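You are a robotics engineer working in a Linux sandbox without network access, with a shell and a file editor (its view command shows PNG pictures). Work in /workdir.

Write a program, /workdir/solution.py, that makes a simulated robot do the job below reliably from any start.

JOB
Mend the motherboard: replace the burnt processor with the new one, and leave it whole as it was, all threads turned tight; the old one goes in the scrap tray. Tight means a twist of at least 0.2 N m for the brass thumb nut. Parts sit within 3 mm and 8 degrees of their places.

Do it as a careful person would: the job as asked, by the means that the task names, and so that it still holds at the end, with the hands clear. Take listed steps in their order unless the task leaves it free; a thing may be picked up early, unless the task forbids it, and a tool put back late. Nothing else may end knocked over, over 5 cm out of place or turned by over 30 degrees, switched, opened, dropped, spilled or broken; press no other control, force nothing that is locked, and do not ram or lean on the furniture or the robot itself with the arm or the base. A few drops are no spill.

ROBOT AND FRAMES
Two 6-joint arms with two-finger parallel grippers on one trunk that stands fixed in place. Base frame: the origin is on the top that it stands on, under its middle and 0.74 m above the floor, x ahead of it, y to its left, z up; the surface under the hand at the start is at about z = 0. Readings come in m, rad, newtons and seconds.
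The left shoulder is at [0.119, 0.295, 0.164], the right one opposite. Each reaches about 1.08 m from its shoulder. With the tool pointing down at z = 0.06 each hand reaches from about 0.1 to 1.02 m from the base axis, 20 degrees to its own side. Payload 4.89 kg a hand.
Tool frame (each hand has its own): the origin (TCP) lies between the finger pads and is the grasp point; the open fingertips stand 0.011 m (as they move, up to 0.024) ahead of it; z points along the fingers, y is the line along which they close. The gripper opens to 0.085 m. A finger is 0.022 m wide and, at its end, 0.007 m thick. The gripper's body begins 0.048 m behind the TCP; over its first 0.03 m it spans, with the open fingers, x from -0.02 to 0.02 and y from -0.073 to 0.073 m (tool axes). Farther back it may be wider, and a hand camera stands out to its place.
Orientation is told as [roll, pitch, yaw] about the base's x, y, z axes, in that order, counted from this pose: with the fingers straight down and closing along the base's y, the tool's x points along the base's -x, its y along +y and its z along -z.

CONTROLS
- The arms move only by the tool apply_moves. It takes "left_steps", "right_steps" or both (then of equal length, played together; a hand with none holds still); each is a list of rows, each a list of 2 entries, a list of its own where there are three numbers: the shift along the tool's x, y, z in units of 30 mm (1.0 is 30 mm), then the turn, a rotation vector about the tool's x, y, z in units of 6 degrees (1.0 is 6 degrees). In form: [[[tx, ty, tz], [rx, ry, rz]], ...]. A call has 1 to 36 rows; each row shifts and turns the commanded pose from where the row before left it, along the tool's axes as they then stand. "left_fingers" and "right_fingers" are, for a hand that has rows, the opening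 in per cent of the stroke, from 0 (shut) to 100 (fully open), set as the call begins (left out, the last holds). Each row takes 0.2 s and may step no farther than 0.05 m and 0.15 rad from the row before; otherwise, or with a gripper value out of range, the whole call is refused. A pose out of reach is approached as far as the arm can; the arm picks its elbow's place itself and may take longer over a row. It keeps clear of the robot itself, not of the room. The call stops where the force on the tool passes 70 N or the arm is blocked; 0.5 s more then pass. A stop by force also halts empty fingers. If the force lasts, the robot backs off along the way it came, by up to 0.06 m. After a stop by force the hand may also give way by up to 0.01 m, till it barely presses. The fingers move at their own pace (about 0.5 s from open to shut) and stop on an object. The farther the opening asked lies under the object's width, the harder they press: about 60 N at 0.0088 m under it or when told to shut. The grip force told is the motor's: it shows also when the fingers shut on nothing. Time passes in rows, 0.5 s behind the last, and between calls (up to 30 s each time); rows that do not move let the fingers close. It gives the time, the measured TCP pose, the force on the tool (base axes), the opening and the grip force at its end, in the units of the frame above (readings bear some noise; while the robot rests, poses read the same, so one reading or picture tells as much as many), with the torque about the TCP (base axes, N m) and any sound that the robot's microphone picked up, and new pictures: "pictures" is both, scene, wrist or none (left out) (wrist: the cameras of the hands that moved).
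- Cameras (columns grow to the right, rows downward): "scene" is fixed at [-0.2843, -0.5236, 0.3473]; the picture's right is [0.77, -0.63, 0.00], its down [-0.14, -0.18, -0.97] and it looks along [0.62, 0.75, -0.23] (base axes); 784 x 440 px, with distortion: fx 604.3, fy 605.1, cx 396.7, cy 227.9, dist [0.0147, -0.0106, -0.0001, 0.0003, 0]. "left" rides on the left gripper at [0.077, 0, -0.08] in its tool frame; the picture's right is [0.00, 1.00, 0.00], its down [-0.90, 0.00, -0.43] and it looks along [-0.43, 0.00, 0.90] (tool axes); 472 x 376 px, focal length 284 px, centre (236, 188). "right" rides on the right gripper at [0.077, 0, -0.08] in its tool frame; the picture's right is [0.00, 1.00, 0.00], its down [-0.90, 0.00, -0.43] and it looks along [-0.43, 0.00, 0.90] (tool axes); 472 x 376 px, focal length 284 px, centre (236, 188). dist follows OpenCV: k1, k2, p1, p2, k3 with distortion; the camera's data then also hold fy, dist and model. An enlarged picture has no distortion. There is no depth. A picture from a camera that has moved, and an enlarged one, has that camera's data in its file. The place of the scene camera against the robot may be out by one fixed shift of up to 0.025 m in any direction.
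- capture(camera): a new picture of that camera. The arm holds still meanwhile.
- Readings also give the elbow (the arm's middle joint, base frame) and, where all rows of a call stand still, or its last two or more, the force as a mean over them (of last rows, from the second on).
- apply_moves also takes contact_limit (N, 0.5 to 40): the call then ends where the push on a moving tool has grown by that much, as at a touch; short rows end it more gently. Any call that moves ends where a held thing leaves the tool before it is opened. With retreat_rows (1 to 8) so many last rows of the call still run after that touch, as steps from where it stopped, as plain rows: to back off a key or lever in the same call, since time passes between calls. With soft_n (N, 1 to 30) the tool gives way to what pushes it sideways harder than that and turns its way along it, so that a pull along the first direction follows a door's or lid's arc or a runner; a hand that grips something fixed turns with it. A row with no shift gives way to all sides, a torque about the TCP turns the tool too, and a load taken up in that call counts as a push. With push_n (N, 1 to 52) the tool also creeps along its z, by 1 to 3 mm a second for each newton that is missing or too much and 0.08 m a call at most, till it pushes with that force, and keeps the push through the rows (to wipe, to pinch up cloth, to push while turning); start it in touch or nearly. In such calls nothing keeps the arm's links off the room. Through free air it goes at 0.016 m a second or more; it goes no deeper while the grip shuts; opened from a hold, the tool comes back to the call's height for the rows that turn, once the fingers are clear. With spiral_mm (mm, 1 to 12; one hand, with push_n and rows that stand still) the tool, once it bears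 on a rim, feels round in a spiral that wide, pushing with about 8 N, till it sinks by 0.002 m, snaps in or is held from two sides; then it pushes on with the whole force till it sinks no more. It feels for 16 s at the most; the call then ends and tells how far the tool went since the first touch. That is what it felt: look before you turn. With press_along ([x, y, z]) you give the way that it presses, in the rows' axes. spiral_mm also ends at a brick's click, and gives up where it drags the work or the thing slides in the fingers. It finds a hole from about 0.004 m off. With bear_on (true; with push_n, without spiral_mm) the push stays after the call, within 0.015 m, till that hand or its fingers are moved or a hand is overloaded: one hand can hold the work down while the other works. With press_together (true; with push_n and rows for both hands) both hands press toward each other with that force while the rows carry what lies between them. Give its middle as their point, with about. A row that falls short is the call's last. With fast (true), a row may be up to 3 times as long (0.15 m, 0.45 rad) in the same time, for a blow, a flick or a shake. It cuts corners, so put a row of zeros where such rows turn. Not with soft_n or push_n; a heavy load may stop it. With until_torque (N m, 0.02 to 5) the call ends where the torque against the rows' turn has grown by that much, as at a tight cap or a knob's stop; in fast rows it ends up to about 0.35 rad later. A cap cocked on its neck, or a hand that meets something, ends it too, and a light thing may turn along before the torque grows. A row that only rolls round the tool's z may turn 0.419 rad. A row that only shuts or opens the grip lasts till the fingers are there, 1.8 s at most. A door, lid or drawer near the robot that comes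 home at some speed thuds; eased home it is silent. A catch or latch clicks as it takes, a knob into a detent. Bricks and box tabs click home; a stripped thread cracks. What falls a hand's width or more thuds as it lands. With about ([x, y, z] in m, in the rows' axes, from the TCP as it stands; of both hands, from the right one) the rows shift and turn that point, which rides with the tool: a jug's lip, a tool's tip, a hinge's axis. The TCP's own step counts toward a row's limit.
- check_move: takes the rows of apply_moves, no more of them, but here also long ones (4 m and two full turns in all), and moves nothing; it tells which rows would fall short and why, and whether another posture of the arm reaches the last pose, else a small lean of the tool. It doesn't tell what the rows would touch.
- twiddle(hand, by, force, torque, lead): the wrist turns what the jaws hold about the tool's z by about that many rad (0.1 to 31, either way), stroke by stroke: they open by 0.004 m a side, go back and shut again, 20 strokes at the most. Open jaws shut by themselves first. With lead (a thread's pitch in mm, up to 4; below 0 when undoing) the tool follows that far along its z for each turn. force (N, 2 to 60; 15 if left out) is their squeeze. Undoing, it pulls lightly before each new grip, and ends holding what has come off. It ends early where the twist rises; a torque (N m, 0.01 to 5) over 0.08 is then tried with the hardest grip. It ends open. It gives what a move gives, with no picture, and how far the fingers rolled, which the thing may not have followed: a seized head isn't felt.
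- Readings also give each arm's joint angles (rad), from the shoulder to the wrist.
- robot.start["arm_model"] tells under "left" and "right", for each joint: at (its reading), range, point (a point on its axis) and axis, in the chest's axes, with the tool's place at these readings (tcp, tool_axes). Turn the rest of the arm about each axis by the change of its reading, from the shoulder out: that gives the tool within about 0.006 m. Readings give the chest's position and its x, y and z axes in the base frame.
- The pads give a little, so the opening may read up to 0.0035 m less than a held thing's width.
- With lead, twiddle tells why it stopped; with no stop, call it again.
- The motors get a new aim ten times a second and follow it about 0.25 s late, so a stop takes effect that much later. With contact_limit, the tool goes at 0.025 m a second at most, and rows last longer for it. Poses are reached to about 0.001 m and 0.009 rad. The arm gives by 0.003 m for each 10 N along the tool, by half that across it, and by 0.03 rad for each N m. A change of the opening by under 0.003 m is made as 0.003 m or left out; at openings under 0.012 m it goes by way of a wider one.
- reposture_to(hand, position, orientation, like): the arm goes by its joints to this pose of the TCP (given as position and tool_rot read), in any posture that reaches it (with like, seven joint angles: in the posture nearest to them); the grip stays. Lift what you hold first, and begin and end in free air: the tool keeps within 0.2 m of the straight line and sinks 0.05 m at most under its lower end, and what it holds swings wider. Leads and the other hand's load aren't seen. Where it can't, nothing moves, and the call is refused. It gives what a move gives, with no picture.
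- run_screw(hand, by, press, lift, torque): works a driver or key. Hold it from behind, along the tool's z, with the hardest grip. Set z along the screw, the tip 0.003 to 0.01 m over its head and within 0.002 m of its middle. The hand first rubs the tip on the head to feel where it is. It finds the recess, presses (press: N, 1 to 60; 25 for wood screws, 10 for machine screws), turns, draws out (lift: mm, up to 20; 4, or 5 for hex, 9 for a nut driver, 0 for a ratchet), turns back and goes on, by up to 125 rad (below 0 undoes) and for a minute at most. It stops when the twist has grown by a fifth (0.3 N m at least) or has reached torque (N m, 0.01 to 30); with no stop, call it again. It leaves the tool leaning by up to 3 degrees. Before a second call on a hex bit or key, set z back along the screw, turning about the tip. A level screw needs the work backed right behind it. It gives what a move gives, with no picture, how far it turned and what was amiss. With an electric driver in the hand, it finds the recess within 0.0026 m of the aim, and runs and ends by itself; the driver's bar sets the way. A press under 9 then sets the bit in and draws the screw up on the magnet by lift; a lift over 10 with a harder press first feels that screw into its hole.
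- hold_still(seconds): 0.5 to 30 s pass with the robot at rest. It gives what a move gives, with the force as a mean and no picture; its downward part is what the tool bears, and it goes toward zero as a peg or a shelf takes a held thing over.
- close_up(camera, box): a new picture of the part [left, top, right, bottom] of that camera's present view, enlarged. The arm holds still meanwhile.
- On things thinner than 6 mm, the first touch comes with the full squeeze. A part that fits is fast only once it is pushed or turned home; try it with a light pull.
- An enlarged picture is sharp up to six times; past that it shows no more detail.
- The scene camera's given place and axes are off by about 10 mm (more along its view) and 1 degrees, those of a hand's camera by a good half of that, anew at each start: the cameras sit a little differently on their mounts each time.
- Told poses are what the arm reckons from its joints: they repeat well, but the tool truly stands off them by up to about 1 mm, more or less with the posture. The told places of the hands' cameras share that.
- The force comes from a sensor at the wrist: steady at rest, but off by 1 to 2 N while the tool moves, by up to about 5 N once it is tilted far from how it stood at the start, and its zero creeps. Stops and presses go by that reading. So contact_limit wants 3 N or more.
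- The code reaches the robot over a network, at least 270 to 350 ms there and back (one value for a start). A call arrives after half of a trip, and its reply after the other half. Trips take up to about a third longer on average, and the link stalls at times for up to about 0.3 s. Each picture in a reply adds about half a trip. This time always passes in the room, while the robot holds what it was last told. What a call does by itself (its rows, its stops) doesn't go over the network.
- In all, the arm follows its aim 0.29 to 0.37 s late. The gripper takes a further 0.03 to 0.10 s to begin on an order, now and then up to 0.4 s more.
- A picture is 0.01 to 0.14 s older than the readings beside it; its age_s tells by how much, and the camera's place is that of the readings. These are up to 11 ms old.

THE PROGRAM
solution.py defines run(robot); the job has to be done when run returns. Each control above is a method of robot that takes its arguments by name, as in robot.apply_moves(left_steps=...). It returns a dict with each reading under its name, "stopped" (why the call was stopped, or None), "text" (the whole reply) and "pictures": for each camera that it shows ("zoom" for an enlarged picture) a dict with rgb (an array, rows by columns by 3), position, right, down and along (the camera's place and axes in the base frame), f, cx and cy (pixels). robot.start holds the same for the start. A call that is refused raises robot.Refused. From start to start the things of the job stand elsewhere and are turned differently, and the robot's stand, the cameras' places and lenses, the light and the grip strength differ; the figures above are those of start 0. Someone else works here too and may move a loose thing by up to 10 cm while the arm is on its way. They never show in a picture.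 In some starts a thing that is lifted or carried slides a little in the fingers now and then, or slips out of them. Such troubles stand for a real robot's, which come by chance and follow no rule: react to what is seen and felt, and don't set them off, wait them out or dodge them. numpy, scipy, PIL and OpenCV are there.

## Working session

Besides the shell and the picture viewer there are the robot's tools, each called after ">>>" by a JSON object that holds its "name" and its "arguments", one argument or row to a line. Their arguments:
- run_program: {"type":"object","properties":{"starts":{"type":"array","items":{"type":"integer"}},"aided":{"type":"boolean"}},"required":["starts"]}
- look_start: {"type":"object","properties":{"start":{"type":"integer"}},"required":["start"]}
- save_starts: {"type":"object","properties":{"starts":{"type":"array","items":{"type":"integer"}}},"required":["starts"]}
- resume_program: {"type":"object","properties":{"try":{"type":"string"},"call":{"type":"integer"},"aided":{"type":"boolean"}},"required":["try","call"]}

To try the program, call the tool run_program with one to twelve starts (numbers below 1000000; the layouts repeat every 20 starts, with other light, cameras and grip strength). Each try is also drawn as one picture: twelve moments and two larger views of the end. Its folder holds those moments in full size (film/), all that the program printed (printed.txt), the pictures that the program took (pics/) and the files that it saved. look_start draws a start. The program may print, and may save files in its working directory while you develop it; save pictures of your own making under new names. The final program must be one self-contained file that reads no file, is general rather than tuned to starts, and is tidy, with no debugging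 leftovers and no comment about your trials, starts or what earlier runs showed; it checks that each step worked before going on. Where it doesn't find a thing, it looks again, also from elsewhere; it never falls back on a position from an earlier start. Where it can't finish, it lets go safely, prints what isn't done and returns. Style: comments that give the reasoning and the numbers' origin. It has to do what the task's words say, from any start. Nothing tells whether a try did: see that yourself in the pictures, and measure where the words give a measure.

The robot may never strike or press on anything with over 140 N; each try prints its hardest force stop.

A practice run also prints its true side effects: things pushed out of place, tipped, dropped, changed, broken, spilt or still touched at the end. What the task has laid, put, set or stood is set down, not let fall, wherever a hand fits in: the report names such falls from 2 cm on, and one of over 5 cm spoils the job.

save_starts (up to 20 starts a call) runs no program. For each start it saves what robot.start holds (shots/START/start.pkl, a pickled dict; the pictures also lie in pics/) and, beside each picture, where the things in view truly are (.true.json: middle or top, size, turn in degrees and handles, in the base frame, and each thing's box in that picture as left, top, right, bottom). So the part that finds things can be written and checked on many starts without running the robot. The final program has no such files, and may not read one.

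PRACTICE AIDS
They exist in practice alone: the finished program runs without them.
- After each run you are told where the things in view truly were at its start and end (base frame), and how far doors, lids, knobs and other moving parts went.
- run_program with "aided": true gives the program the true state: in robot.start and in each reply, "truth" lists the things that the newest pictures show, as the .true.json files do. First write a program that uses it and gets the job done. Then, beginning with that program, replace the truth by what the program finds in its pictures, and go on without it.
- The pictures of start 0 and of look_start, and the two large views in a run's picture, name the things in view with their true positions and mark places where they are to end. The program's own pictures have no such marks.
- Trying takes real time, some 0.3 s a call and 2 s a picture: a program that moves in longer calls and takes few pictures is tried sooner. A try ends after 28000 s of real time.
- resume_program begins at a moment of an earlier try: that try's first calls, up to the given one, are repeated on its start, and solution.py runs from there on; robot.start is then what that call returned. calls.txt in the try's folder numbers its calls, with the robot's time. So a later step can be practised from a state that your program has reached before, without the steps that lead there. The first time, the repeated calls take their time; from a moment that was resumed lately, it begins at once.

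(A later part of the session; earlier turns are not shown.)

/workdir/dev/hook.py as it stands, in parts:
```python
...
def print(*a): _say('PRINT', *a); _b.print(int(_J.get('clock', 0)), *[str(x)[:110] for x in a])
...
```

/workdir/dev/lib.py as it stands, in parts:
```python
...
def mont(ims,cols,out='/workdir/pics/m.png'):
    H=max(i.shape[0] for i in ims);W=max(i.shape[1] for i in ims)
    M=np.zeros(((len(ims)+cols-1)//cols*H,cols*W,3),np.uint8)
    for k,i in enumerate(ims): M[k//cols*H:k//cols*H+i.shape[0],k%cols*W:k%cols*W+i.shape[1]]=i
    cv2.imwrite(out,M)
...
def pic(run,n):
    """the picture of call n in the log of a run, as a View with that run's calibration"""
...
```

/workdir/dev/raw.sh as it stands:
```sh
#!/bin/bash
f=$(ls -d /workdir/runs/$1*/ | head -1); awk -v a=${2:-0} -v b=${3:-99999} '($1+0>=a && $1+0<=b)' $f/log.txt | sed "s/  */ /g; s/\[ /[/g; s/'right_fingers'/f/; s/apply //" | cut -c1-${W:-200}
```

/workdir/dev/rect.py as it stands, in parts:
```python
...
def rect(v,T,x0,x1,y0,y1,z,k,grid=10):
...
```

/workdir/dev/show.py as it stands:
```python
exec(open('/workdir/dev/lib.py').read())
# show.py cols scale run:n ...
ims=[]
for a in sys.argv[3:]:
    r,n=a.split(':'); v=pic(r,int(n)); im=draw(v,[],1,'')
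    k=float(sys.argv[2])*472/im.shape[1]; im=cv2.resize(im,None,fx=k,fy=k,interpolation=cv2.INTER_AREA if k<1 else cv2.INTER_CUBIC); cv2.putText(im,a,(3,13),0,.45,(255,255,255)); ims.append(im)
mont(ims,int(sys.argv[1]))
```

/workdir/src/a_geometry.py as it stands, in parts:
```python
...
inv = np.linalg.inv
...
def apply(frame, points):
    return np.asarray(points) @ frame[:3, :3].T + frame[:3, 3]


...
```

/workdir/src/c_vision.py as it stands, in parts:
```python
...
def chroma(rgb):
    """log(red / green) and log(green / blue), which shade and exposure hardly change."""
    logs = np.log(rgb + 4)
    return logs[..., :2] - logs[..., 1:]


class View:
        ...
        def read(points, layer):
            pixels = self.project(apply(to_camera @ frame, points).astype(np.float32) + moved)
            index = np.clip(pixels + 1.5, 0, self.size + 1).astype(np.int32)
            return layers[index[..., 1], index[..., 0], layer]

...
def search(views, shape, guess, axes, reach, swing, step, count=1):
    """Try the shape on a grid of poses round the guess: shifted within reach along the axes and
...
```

View /workdir/pics/m.png

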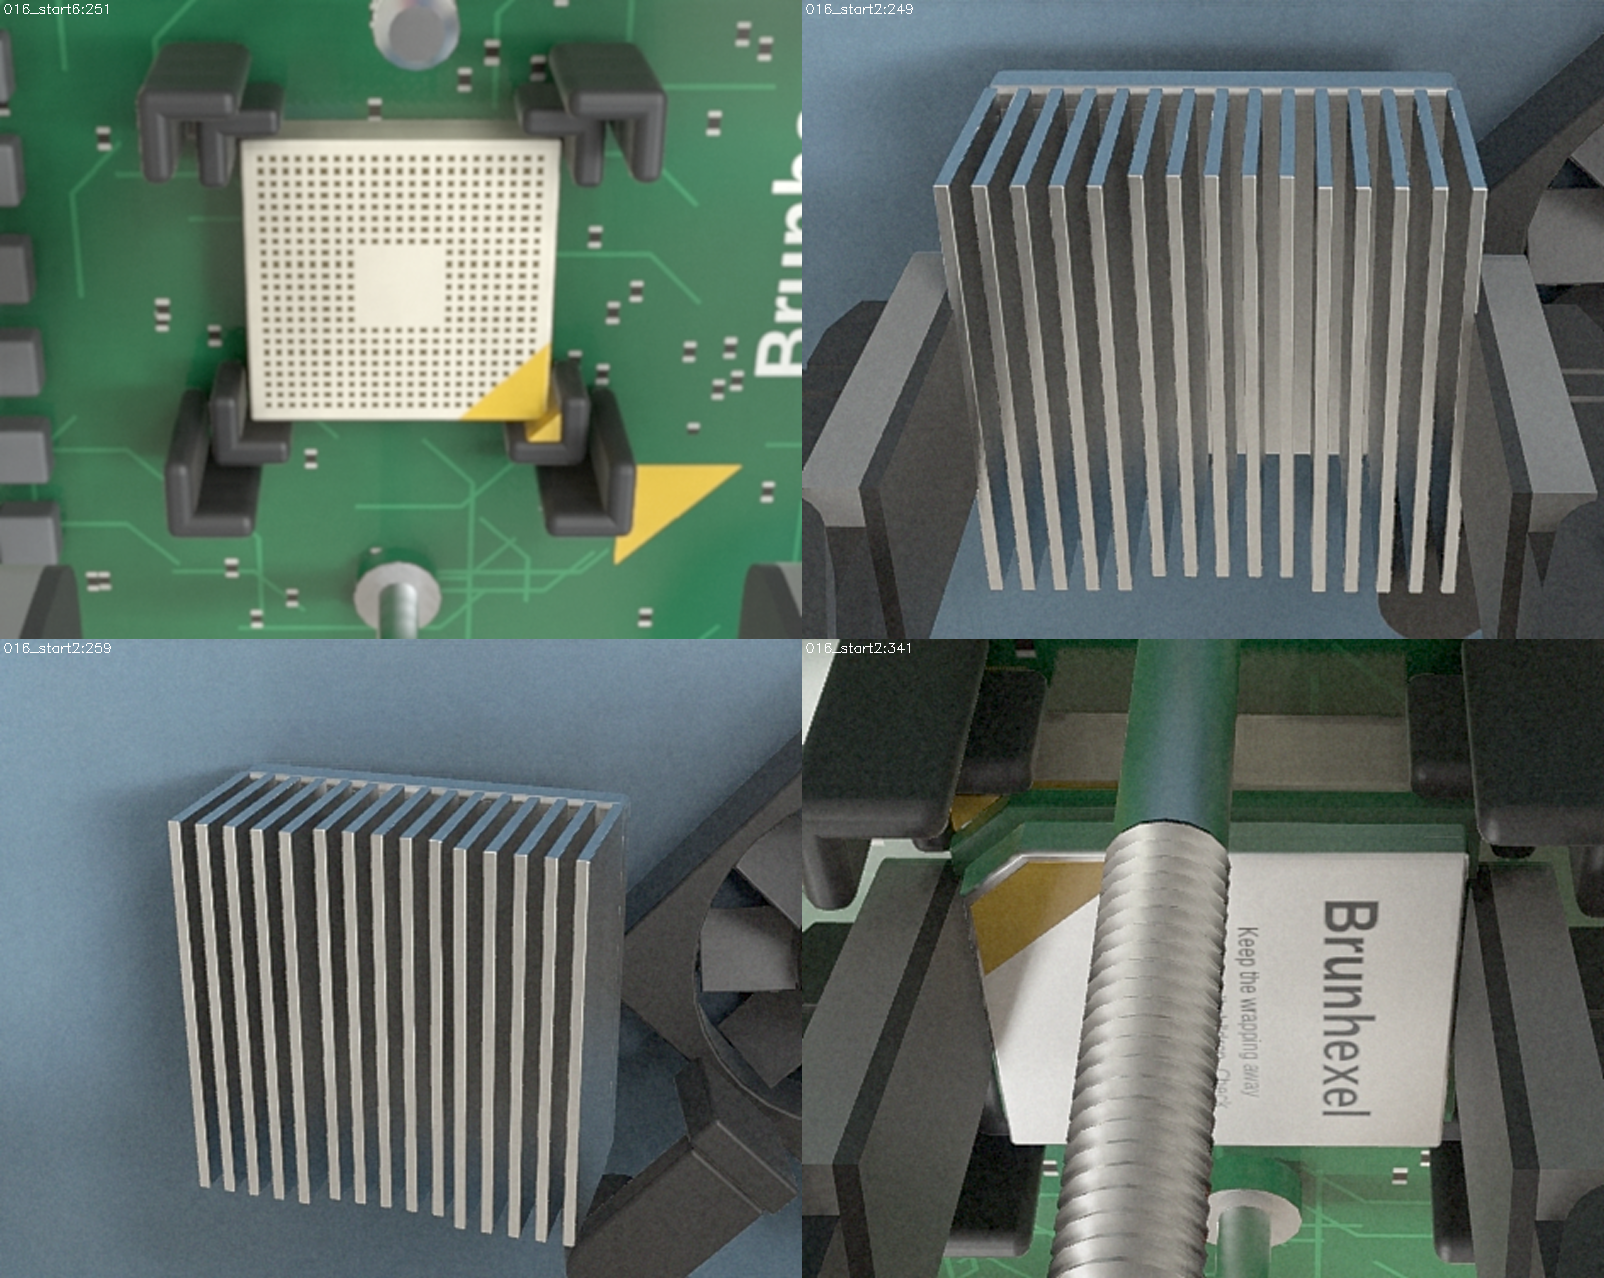

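```bash
cd /workdir && dev/raw.sh 016_start2 200 430 | grep 'close_up\|capture' | tail -22; cat runs/016_start2/printed.txt | tail -30 | cut -c1-300
```

```text
 211.0 #100 close_up [162, 193, 276, 284] 
 220.5 #105 close_up [161, 193, 276, 284] 
 230.7 #112 close_up [172, 137, 276, 219] 
 241.7 #118 close_up [155, 189, 281, 290] 
 326.8 #152 close_up [161, 193, 276, 284] 
 336.0 #157 close_up [162, 193, 276, 285] 
 349.9 #167 close_up [174, 138, 277, 220] 
 353.8 #170 close_up [95, 61, 349, 263] 
 361.5 #176 close_up [60, 87, 374, 338] 
 374.4 #188 close_up [60, 88, 374, 338] 
 388.6 #198 close_up [97, 61, 351, 263] 
 393.4 #201 close_up [148, 116, 300, 237] 
 401.4 #207 close_up [125, 162, 310, 309] 
 417.2 #223 close_up [149, 116, 301, 236] 
 422.2 #227 capture 
 428.4 #230 close_up [148, 115, 300, 236] 
413 The heat sink has slipped out of the fingers.
417 The heat sink is not where it was; looking for it.
622 Stopped: cannot reach the new processor. Not done: the new processor put on; the heat sink put on; the clamp b
```

```bash
cd /workdir && python3 dev/show.py 3 1.1 016_start2:157 016_start2:167 016_start2:188 016_start2:223 016_start2:227 016_start2:230; python3 - <<'E'
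exec(open('/workdir/dev/lib.py').read())
for n in (112,157,167,188,198,223,227,230,249,259):
    v=pic('016_start2',n); print(n, v.tool[:3,3], [(t['name'],t.get('centre'),t.get('yaw'),t.get('tilt')) for t in (v.truth or []) if 'fan' in t['name']] if v.truth else None)
E
```

```text
112 [0.2706 0.1001 0.0948] None
157 [0.25   0.1893 0.0371] None
167 [0.2505 0.1894 0.0941] None
188 [0.3599 0.23   0.0382] None
198 [0.3598 0.2298 0.0963] None
223 [0.1874 0.1573 0.1332] None
227 [0.1998 0.1503 0.2478] None
230 [0.1897 0.1093 0.1021] None
249 [0.1999 0.2791 0.045 ] None
259 [0.2009 0.2809 0.1017] None
```

View /workdir/pics/m.png

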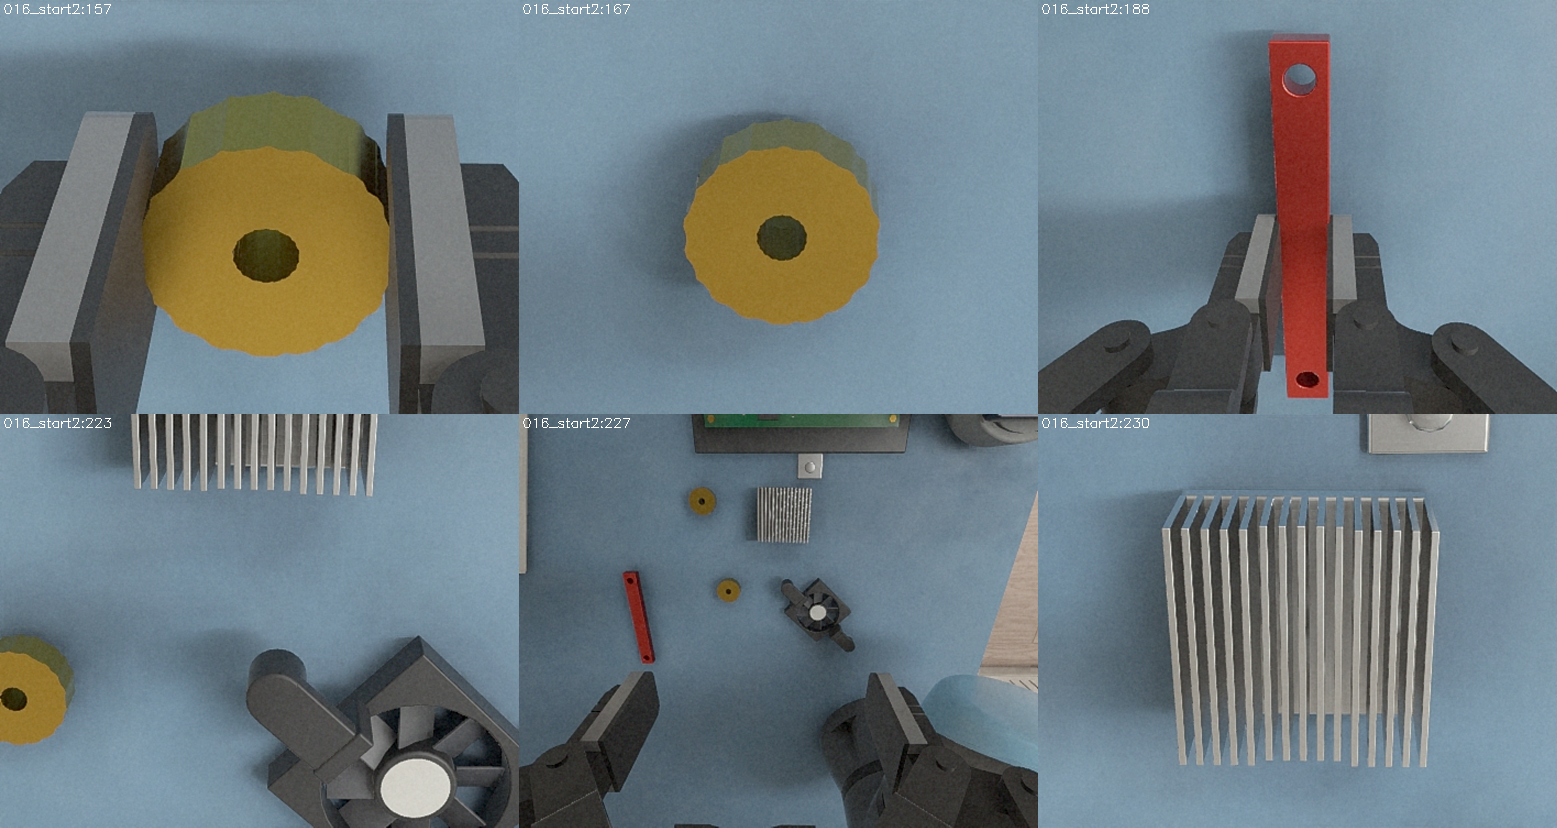

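```bash
cd /workdir && grep -n 'PHOTO\|close_up\|capture' runs/016_start6/log.txt | awk '$2>511' | cut -c1-130 | head -40; grep -n 'PHOTO\|close_up\|capture' runs/016_start4/log.txt | awk '$2>230' | cut -c1-130 | head -30;  grep -n 'close_up\|capture' runs/015_start5/log.txt | awk '$2>465' | cut -c1-100 | head -12; grep -n 'close_up\|capture' runs/016_start0/log.txt | awk '$2>475' | cut -c1-100 | head -8
```

```text
335: 537.0    #266 close_up [122, 153, 367, 348] 
345: 549.0 PHOTO heat sink side x [ 469.7 -366.5   25. ][ 68.7  69.6 -68.7] from pic 273
348: 559.0    #277 capture  
350: 561.8    #280 close_up [120, 89, 364, 284] 
352: 567.3    #283 close_up [82, 64, 386, 306] 
354: 570.9    #286 close_up [120, 90, 365, 285] 
355: 570.9 PHOTO END 286 T [ 470 -379   25] y-179.0 t90
366: 586.3    #295 close_up [130, 194, 358, 376] 
376: 598.2 PHOTO heat sink upside down [ 469.6 -380.3   26. ][165.6  70.6  -0. ] from pic 302
380: 610.6    #307 capture  
382: 613.8    #310 close_up [118, 88, 362, 283] 
384: 619.4    #313 close_up [80, 64, 385, 307] 
386: 623.5    #316 close_up [119, 90, 362, 284] 
387: 623.5 PHOTO END 316 T 
145: 241.8    #127 close_up [148, 180, 274, 281] 
154: 249.4    #132 close_up [147, 181, 274, 282] 
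165: 262.1    #142 close_up [164, 125, 276, 213] 
179: 284.7    #152 close_up [145, 165, 275, 269] 
188: 294.2 PHOTO first thumb nut side [ 343.2 -206.6   12.8][90.5 37.4 69.2] from pic 158
191: 302.7    #162 capture  
193: 305.6    #165 close_up [149, 109, 285, 217] 
195: 311.0    #168 close_up [134, 95, 304, 231] 
197: 318.8    #171 close_up [151, 110, 286, 217] 
198: 318.8 PHOTO END 171 T [165 100  73] y-90.0 t0 [ 434 -182    8] y-31.0 t0
206: 334.7 PHOTO first thumb nut upside down [ 343.2 -206.6   12.8][90.5 37.4 69.2] from pic 178
209: 341.9    #182 capture  
211: 344.5    #185 close_up [152, 109, 288, 217] 
213: 350.1    #188 close_up [134, 94, 305, 230] 
215: 357.9    #191 close_up [152, 109, 288, 217] 
216: 357.9 PHOTO END 191 T [165 100  73] y-90.0 t0 [ 434 -182    8] y-31.0 t0
345: 473.6    #279 close_up [168, 98, 294, 199] 
350: 481.7    #282 capture  
352: 488.3    #285 capture  
354: 495.7    #288 capture  
356: 503.6    #291 capture  
358: 509.1    #294 capture  
360: 515.0    #297 capture  
362: 520.5    #300 capture  
365: 526.8    #304 capture  
368: 537.0    #309 capture  
370: 544.1    #312 capture  
372: 552.0    #315 capture  
325: 475.1    #260 close_up [116, 62, 351, 249] 
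331: 478.8    #263 close_up [175, 138, 292, 231] 
336: 482.2    #266 capture  
338: 487.4    #269 close_up [166, 102, 301, 210] 
342: 490.9    #272 capture  
344: 497.7    #275 capture  
346: 505.2    #278 capture  
348: 513.0    #281 capture  
```

```bash
cd /workdir && python3 dev/show.py 4 1 016_start6:277 016_start6:283 016_start6:307 016_start6:310 016_start4:152 016_start4:162 015_start5:282 015_start5:285 016_start0:266 016_start0:272 015_start2:170 015_start3:446
```

```text
(no output)
```

View /workdir/pics/m.png

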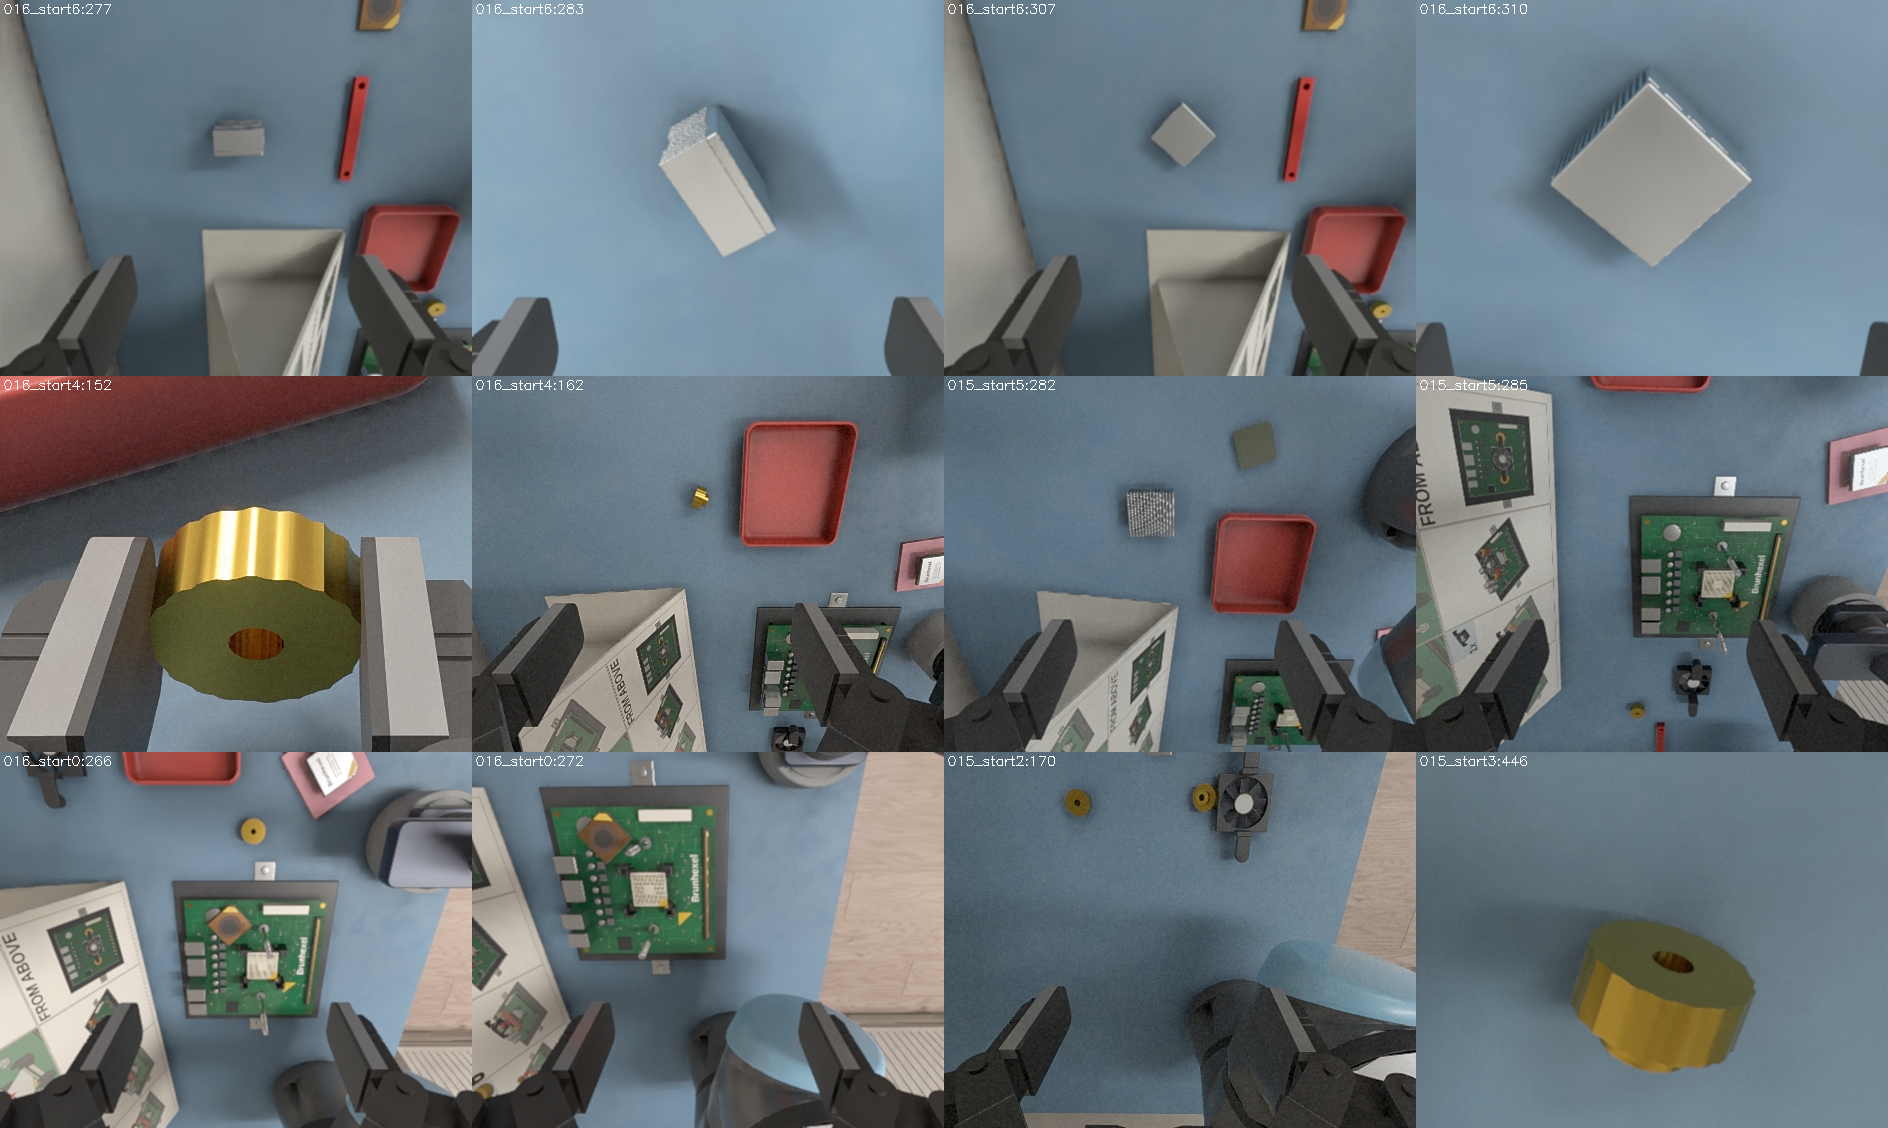

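```bash
cd /workdir && python3 dev/show.py 4 1 016_start4:165 016_start4:168 016_start4:171 016_start4:182 016_start4:100 016_start4:105 016_start2:100 016_start2:105 2>&1 | tail -1; W=260 dev/raw.sh 016_start4 284 336 | head -40; dev/raw.sh 016_start4 110 151 | cut -c1-170
```

```text
ValueError: 100 is not in list
 284.7 #151 25 [371.8 -219.8 31.1] [-0.6 70. -23.2] F [-0.5, 2.0, 0.3] Mz 0.24 gap 25.9 46.1 
 284.7 #152 close_up [145, 165, 275, 269] 
 284.7 find pic 152 [330.8 -203. 22.3][97. 40.3 65.4] col 0.61 met 0.44 t 0.2
 284.7 HELD first thumb nut None T [165 100 73] y-90.0 t0 [350 -211 23] y-125.0 t90
 287.0 #153 3 [372. -218.6 25.6] [0.6 70.1 -22.1] F [-0.1, 2.1, 0.4] Mz 0.26 gap 25.9 46.4 
 288.3 #154 2 [371.8 -219.8 25.1] [-0.6 70. -23.3] F [0.0, 1.9, 0.4] Mz 0.26 gap 25.9 46.2 
 289.5 #155 2 [371.9 -218.9 25.1] [-0.5 70. -23.2] F [-0.2, 1.8, 0.3] Mz 0.23 gap 25.9 45.9 
 291.3 #156 5 {'contact_limit': 5} [371.9 -218.7 21.4] [0.9 70. -21.9] F [-0.2, 1.9, 0.6] Mz 0.25 gap 25.9 46.2 >> stopped in row 5 (right hand): the force on the tool changed by as much as was asked; the commanded pose now lies on the row's line, as far along
 292.6 #157 1 {f: 44.6} [371.9 -218.7 21.3] [0.9 70. -21.9] F [0.0, 2.0, 0.5] Mz 0.27 gap 37.6 0.1 
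 294.2 #158 4 [371.8 -218.6 46.2] [0.9 70. -21.9] F [0.2, 1.9, 0.3] Mz 0.25 gap 37.6 0.1 
 294.2 PHOTO first thumb nut side [343.2 -206.6 12.8][90.5 37.4 69.2] from pic 158
 296.0 #160 2 [371.7 -218.7 79.5] [0.9 70. -21.9] F [-0.1, 1.8, 0.4] Mz 0.23 gap 37.6 0.0 
 302.7 #161 27 {f: 100.0} [350.7 -209.8 250.2] [-0.2 -0.1 89.9] F [0.2, 0.3, -0.1] Mz -0.01 gap 85.1 0.1 
 302.7 #162 capture 
 305.6 #164 5 {f: 100.0} [349.1 -209.4 122.4] [0.3 0. 89.9] F [0.1, 0.3, 0.1] Mz -0.02 gap 85.1 0.0 
 305.6 #165 close_up [149, 109, 285, 217] 
 311.0 #167 18 {f: 100.0} [350.2 -209.8 122.5] [0.1 0.3 -29.6] F [-0.3, 0.1, -0.3] Mz -0.02 gap 85.1 0.1 
 311.0 #168 close_up [134, 95, 304, 231] 
 318.8 #170 30 {f: 100.0} [350.6 -209.7 123.3] [0.2 0. 179.8] F [0.2, 0.0, 0.0] Mz -0.02 gap 85.1 0.0 
 318.8 #171 close_up [151, 110, 286, 217] 
 318.8 PHOTO END 171 T [165 100 73] y-90.0 t0 [434 -182 8] y-31.0 t0
 318.8 SET_RIGHT first thumb nut
 327.0 #173 31 {f: 44.2} [335.6 -203.3 62.4] [0. -30.3 -22.8] F [0.0, -0.1, -0.2] Mz -0.01 gap 37.1 0.1 
 328.3 #174 2 [335.9 -203.3 51.8] [-0.2 -29.8 -22.2] F [-0.3, 0.0, -0.2] Mz 0.0 gap 37.1 0.0 
 330.4 #175 6 {'contact_limit': 5} [335.7 -203. 27. ] [0.1 -30.3 -22.8] F [-0.3, -0.5, -0.3] Mz 0.03 gap 37.1 0.1 
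 331.8 #176 1 {f: 18.4} [335.7 -203. 27. ] [0.1 -30.3 -22.8] F [-0.3, -0.6, -0.2] Mz 0.04 gap 15.2 0.1 
 333.1 #177 1 {f: 44.2} [335.7 -203. 27. ] [0.1 -30.3 -22.8] F [-0.3, -0.6, -0.4] Mz 0.05 gap 37.1 0.1 
 334.7 #178 3 [335.4 -204.4 62.5] [-0.1 -29.9 -22.7] F [0.0, -0.2, -0.6] Mz 0.01 gap 37.1 0.0 
 334.7 PHOTO first thumb nut upside down [343.2 -206.6 12.8][90.5 37.4 69.2] from pic 178
 110.4 #64 3 {f: 100.0} [200.7 230. 91.7] [-0.2 -0.2 90.1] F [0.3, -0.2, -0.4] Mz -0.02 gap 85.1 0.1 
 110.4 #65 close_up [67, 46, 367, 285] 
 110.4 find pic 65 [199.6 230.1 -0.1][-0.1 -0. 0.1] col 1.00 met 0.86 t 0.3
 110.4 SIGHT fan True [199.6 230.1 -0.1][-0.1 -0. 0.1] T [200 230 15] y-90.0 t0
 110.4 SET_RIGHT fan
 115.7 #67 16 {f: 78.8} [222.4 230.5 59.1] [-0.1 -20.1 -179.8] F [0.1, 0.0, -0.2] Mz 0.01 gap 67.2 0.0 
 117.0 #68 2 [222.3 230.5 49.2] [-0.1 -20.1 -179.8] F [0.2, 0.6, 0.5] Mz 0.04 gap 67.2 0.0 
 118.6 #69 6 {'contact_limit': 5} [222.1 230.2 42.2] [0.3 -20.2 -180. ] F [0.5, 0.5, 1.1] Mz 0.03 gap 67.2 0.3 >> stopped in row 4 (right hand): the force on the tool cha
 119.7 #70 1 {f: 78.8} [222.1 230.1 42.3] [0.4 -20.2 180. ] F [0.3, 0.3, 0.9] Mz 0.01 gap 67.2 0.5 
 121.0 #71 2 [223.1 229.8 59.4] [-0.1 -19.7 -179.9] F [-0.1, 0.2, -0.7] Mz 0.01 gap 67.2 0.1 
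 121.0 PHOTO fan side [199.6 230.1 -0.1][-0.1 -0. 0.1] from pic 71
 122.7 #73 2 [222.9 230.1 85.1] [-0.1 -19.7 -179.9] F [0.4, 0.2, -0.3] Mz 0.01 gap 67.2 0.0 
 127.4 #74 18 {f: 100.0} [198.6 230.2 249.7] [-0.1 0. 90. ] F [-0.2, -0.2, -0.3] Mz -0.01 gap 85.1 0.1 
 127.4 #75 capture 
 130.2 #77 5 {f: 100.0} [200. 230.1 124.9] [-0.1 -0.1 90.1] F [0.1, 0.1, 0.0] Mz 0.0 gap 85.1 0.1 
 130.2 #78 close_up [14, 21, 412, 338] 
 134.5 #80 18 {f: 100.0} [200.1 230.1 75.8] [-0.1 0.1 -2.9] F [0.1, -0.1, -0.2] Mz 0.0 gap 85.1 0.1 >> right hand out of reach, approached as far as the arm can: row 13 (
 140.9 #82 26 {f: 100.0} [199.3 230.2 124.9] [-0.1 0.2 -179.9] F [-0.1, -0.3, -0.2] Mz -0.02 gap 85.1 0.1 
 140.9 #83 close_up [13, 21, 411, 338] 
 147.7 #85 36 {f: 100.0} [199.2 229.9 75.8] [0. 0.4 -2.3] F [0.2, -0.2, 0.1] Mz 0.01 gap 85.1 0.1 >> right hand out of reach, approached as far as the arm can: row 25 (ro
 150.5 #87 8 {f: 100.0} [199.1 230.7 125. ] [-0.3 0. 29.9] F [0.1, 0.1, -0.8] Mz -0.02 gap 85.1 0.0 
 150.5 #88 close_up [15, 0, 454, 349] 
 150.5 PHOTO END 88 T [200 230 15] y-90.0 t0
 150.5 SET_RIGHT fan
 150.5 PRINT dev Trouble('cannot reach the fan')
```

```bash
cd /workdir && python3 dev/show.py 3 1.2 016_start4:165 016_start4:168 016_start4:171 016_start4:182 016_start2:100 016_start2:105 2>&1 | tail -1
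```

```text
(no output)
```

View /workdir/pics/m.png

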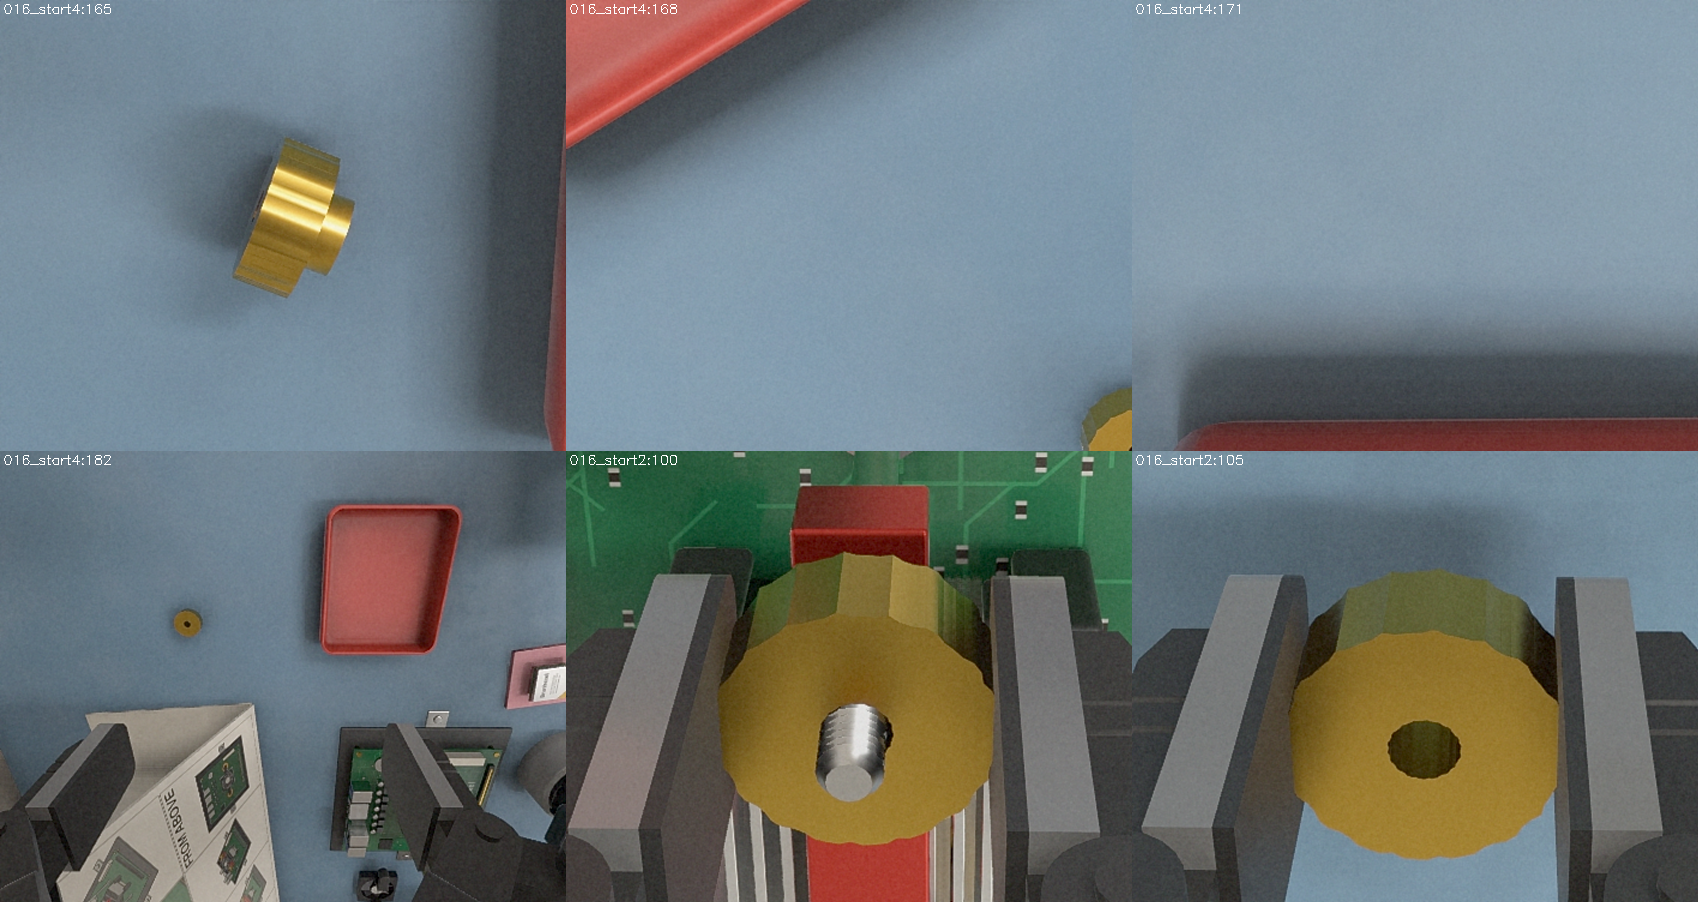

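```bash
cd /workdir && cat dev/rect.py; python3 - <<'E'
exec(open('/workdir/dev/lib.py').read())
def c(r,n,pts):
    v=pic(r,n); k=v.size[0]/472
    for name,(x,y) in pts.items():
        x,y=int(x*k),int(y*k); p=v.rgb[y-2:y+3,x-2:x+3].reshape(-1,3).mean(0); print(r,n,name,p.round(),chroma(p).round(2),'bench',v.bench_chroma.round(2))
c('015_start5',282,dict(under=(310,68),tray=(315,190)))
c('015_start3',446,dict(face=(270,228),knurl=(240,270),knurl2=(305,275),k3=(170,235)))
c('016_start4',152,dict(face=(215,280),k=(280,170),hl=(228,165)))
c('016_start0',272,dict(pcb=(200,170),pcb2=(180,100),pcb3=(110,170),cpu=(130,85),cpu2=(145,92)))
c('016_start6',310,dict(top=(235,170)))
c('016_start6',283,dict(top=(240,200),side=(275,170)))
c('016_start2',341,dict(sub=(200,115),sub2=(330,115),top=(300,250)))
E
```

```text
exec(open('/workdir/dev/lib.py').read())
def rect(v,T,x0,x1,y0,y1,z,k,grid=10):
    xs=np.arange(x0,x1,1/k); ys=np.arange(y1,y0,-1/k)
    P=lattice(ys,xs)[:,::-1]; u=v.pixels(apply(T,np.c_[P,np.full(len(P),z)]*MM)).reshape(len(ys),len(xs),2).astype(np.float32)
    im=cv2.remap(np.ascontiguousarray(v.raw[...,::-1]),u,None,cv2.INTER_CUBIC); im=np.clip(255*(im/255.)**.7,0,255).astype(np.uint8)
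    for x in range(int(np.ceil(x0/grid))*grid,x1,grid):
        cv2.line(im,(int((x-x0)*k),0),(int((x-x0)*k),6),(0,255,255)); 
        if x%(2*grid)==0: cv2.putText(im,str(x),(int((x-x0)*k)-8,17),0,.35,(0,255,255))
    for y in range(int(np.ceil(y0/grid))*grid,y1,grid):
        cv2.line(im,(0,int((y1-y)*k)),(6,int((y1-y)*k)),(0,255,255))
        if y%(2*grid)==0: cv2.putText(im,str(y),(8,int((y1-y)*k)+4),0,.35,(0,255,255))
    return im
015_start5 282 under [55. 57. 46.] [-0.04  0.21] bench [-0.26 -0.17]
015_start5 282 tray [96. 30. 26.] [1.08 0.12] bench [-0.26 -0.17]
015_start3 446 face [50. 52. 27.] [-0.03  0.6 ] bench [-0.22 -0.11]
015_start3 446 knurl [97. 69. 15.] [0.33 1.34] bench [-0.22 -0.11]
015_start3 446 knurl2 [70. 58. 21.] [0.18 0.9 ] bench [-0.22 -0.11]
015_start3 446 k3 [62. 53. 24.] [0.16 0.72] bench [-0.22 -0.11]
016_start4 152 face [56. 57. 24.] [-0.02  0.79] bench [-0.21 -0.14]
016_start4 152 k [253. 229. 116.] [0.1  0.66] bench [-0.21 -0.14]
016_start4 152 hl [255. 254. 249.] [0.   0.02] bench [-0.21 -0.14]
016_start0 272 pcb [28. 74. 43.] [-0.89  0.51] bench [-0.21 -0.14]
016_start0 272 pcb2 [26. 71. 42.] [-0.9   0.48] bench [-0.21 -0.14]
016_start0 272 pcb3 [75. 76. 68.] [-0.02  0.11] bench [-0.21 -0.14]
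016_start0 272 cpu [44. 41. 39.] [0.06 0.05] bench [-0.21 -0.14]
016_start0 272 cpu2 [64. 42. 27.] [0.38 0.4 ] bench [-0.21 -0.14]
016_start6 310 top [121. 120. 114.] [0.01 0.04] bench [-0.25 -0.16]
016_start6 283 top [170. 168. 158.] [0.01 0.06] bench [-0.25 -0.16]
016_start6 283 side [56. 74. 87.] [-0.26 -0.16] bench [-0.25 -0.16]
016_start2 341 sub [202. 202. 188.] [0.   0.07] bench [-0.25 -0.15]
016_start2 341 sub2 [45. 63. 51.] [-0.3   0.21] bench [-0.25 -0.15]
016_start2 341 top [182. 178. 170.] [0.02 0.05] bench [-0.25 -0.15]
```

```bash
cd /workdir && grep -n capture runs/016_start6/log.txt | head -14 | cut -c1-60 | tr '\n' ' '; python3 - <<'E'
exec(open('/workdir/dev/rect.py').read())
import re
ns=[int(m[1]) for m in (re.search(r'#(\d+) capture',l) for l in open('/workdir/runs/016_start6/log.txt')) if m][:12]
ims=[]
for n in (ns[3],ns[4],ns[8]):
    v=pic('016_start6',n); print(n,apply(inv(v.board),v.camera[:3,3])); ims.append(rect(v,v.board,-95,115,-110,110,18.6,3.4))
v=pic('016_start6',251); print(apply(inv(v.board),v.camera[:3,3]))
for z in (26,33,41): ims.append(rect(v,v.board,-35,35,-35,35,z,10,5))
mont(ims,3)
E
```

```text
7:   8.4    #5 capture   9:  11.8    #7 capture   11:  14.6    #9 capture   15:  40.6    #13 capture   18:  45.5    #16 capture   21:  48.7    #19 capture   24:  54.4    #22 capture   27:  57.9    #25 capture   30:  63.1    #28 capture   33:  66.3    #31 capture   36:  71.2    #34 capture   39:  74.3    #37 capture   348: 559.0    #277 capture   380: 610.6    #307 capture   13 [-0.0005 -0.0727  0.3274]
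16 [0.0734 0.0572 0.2673]
28 [-0.0823  0.0525  0.2671]
[ 0.0025 -0.0782  0.1969]
```

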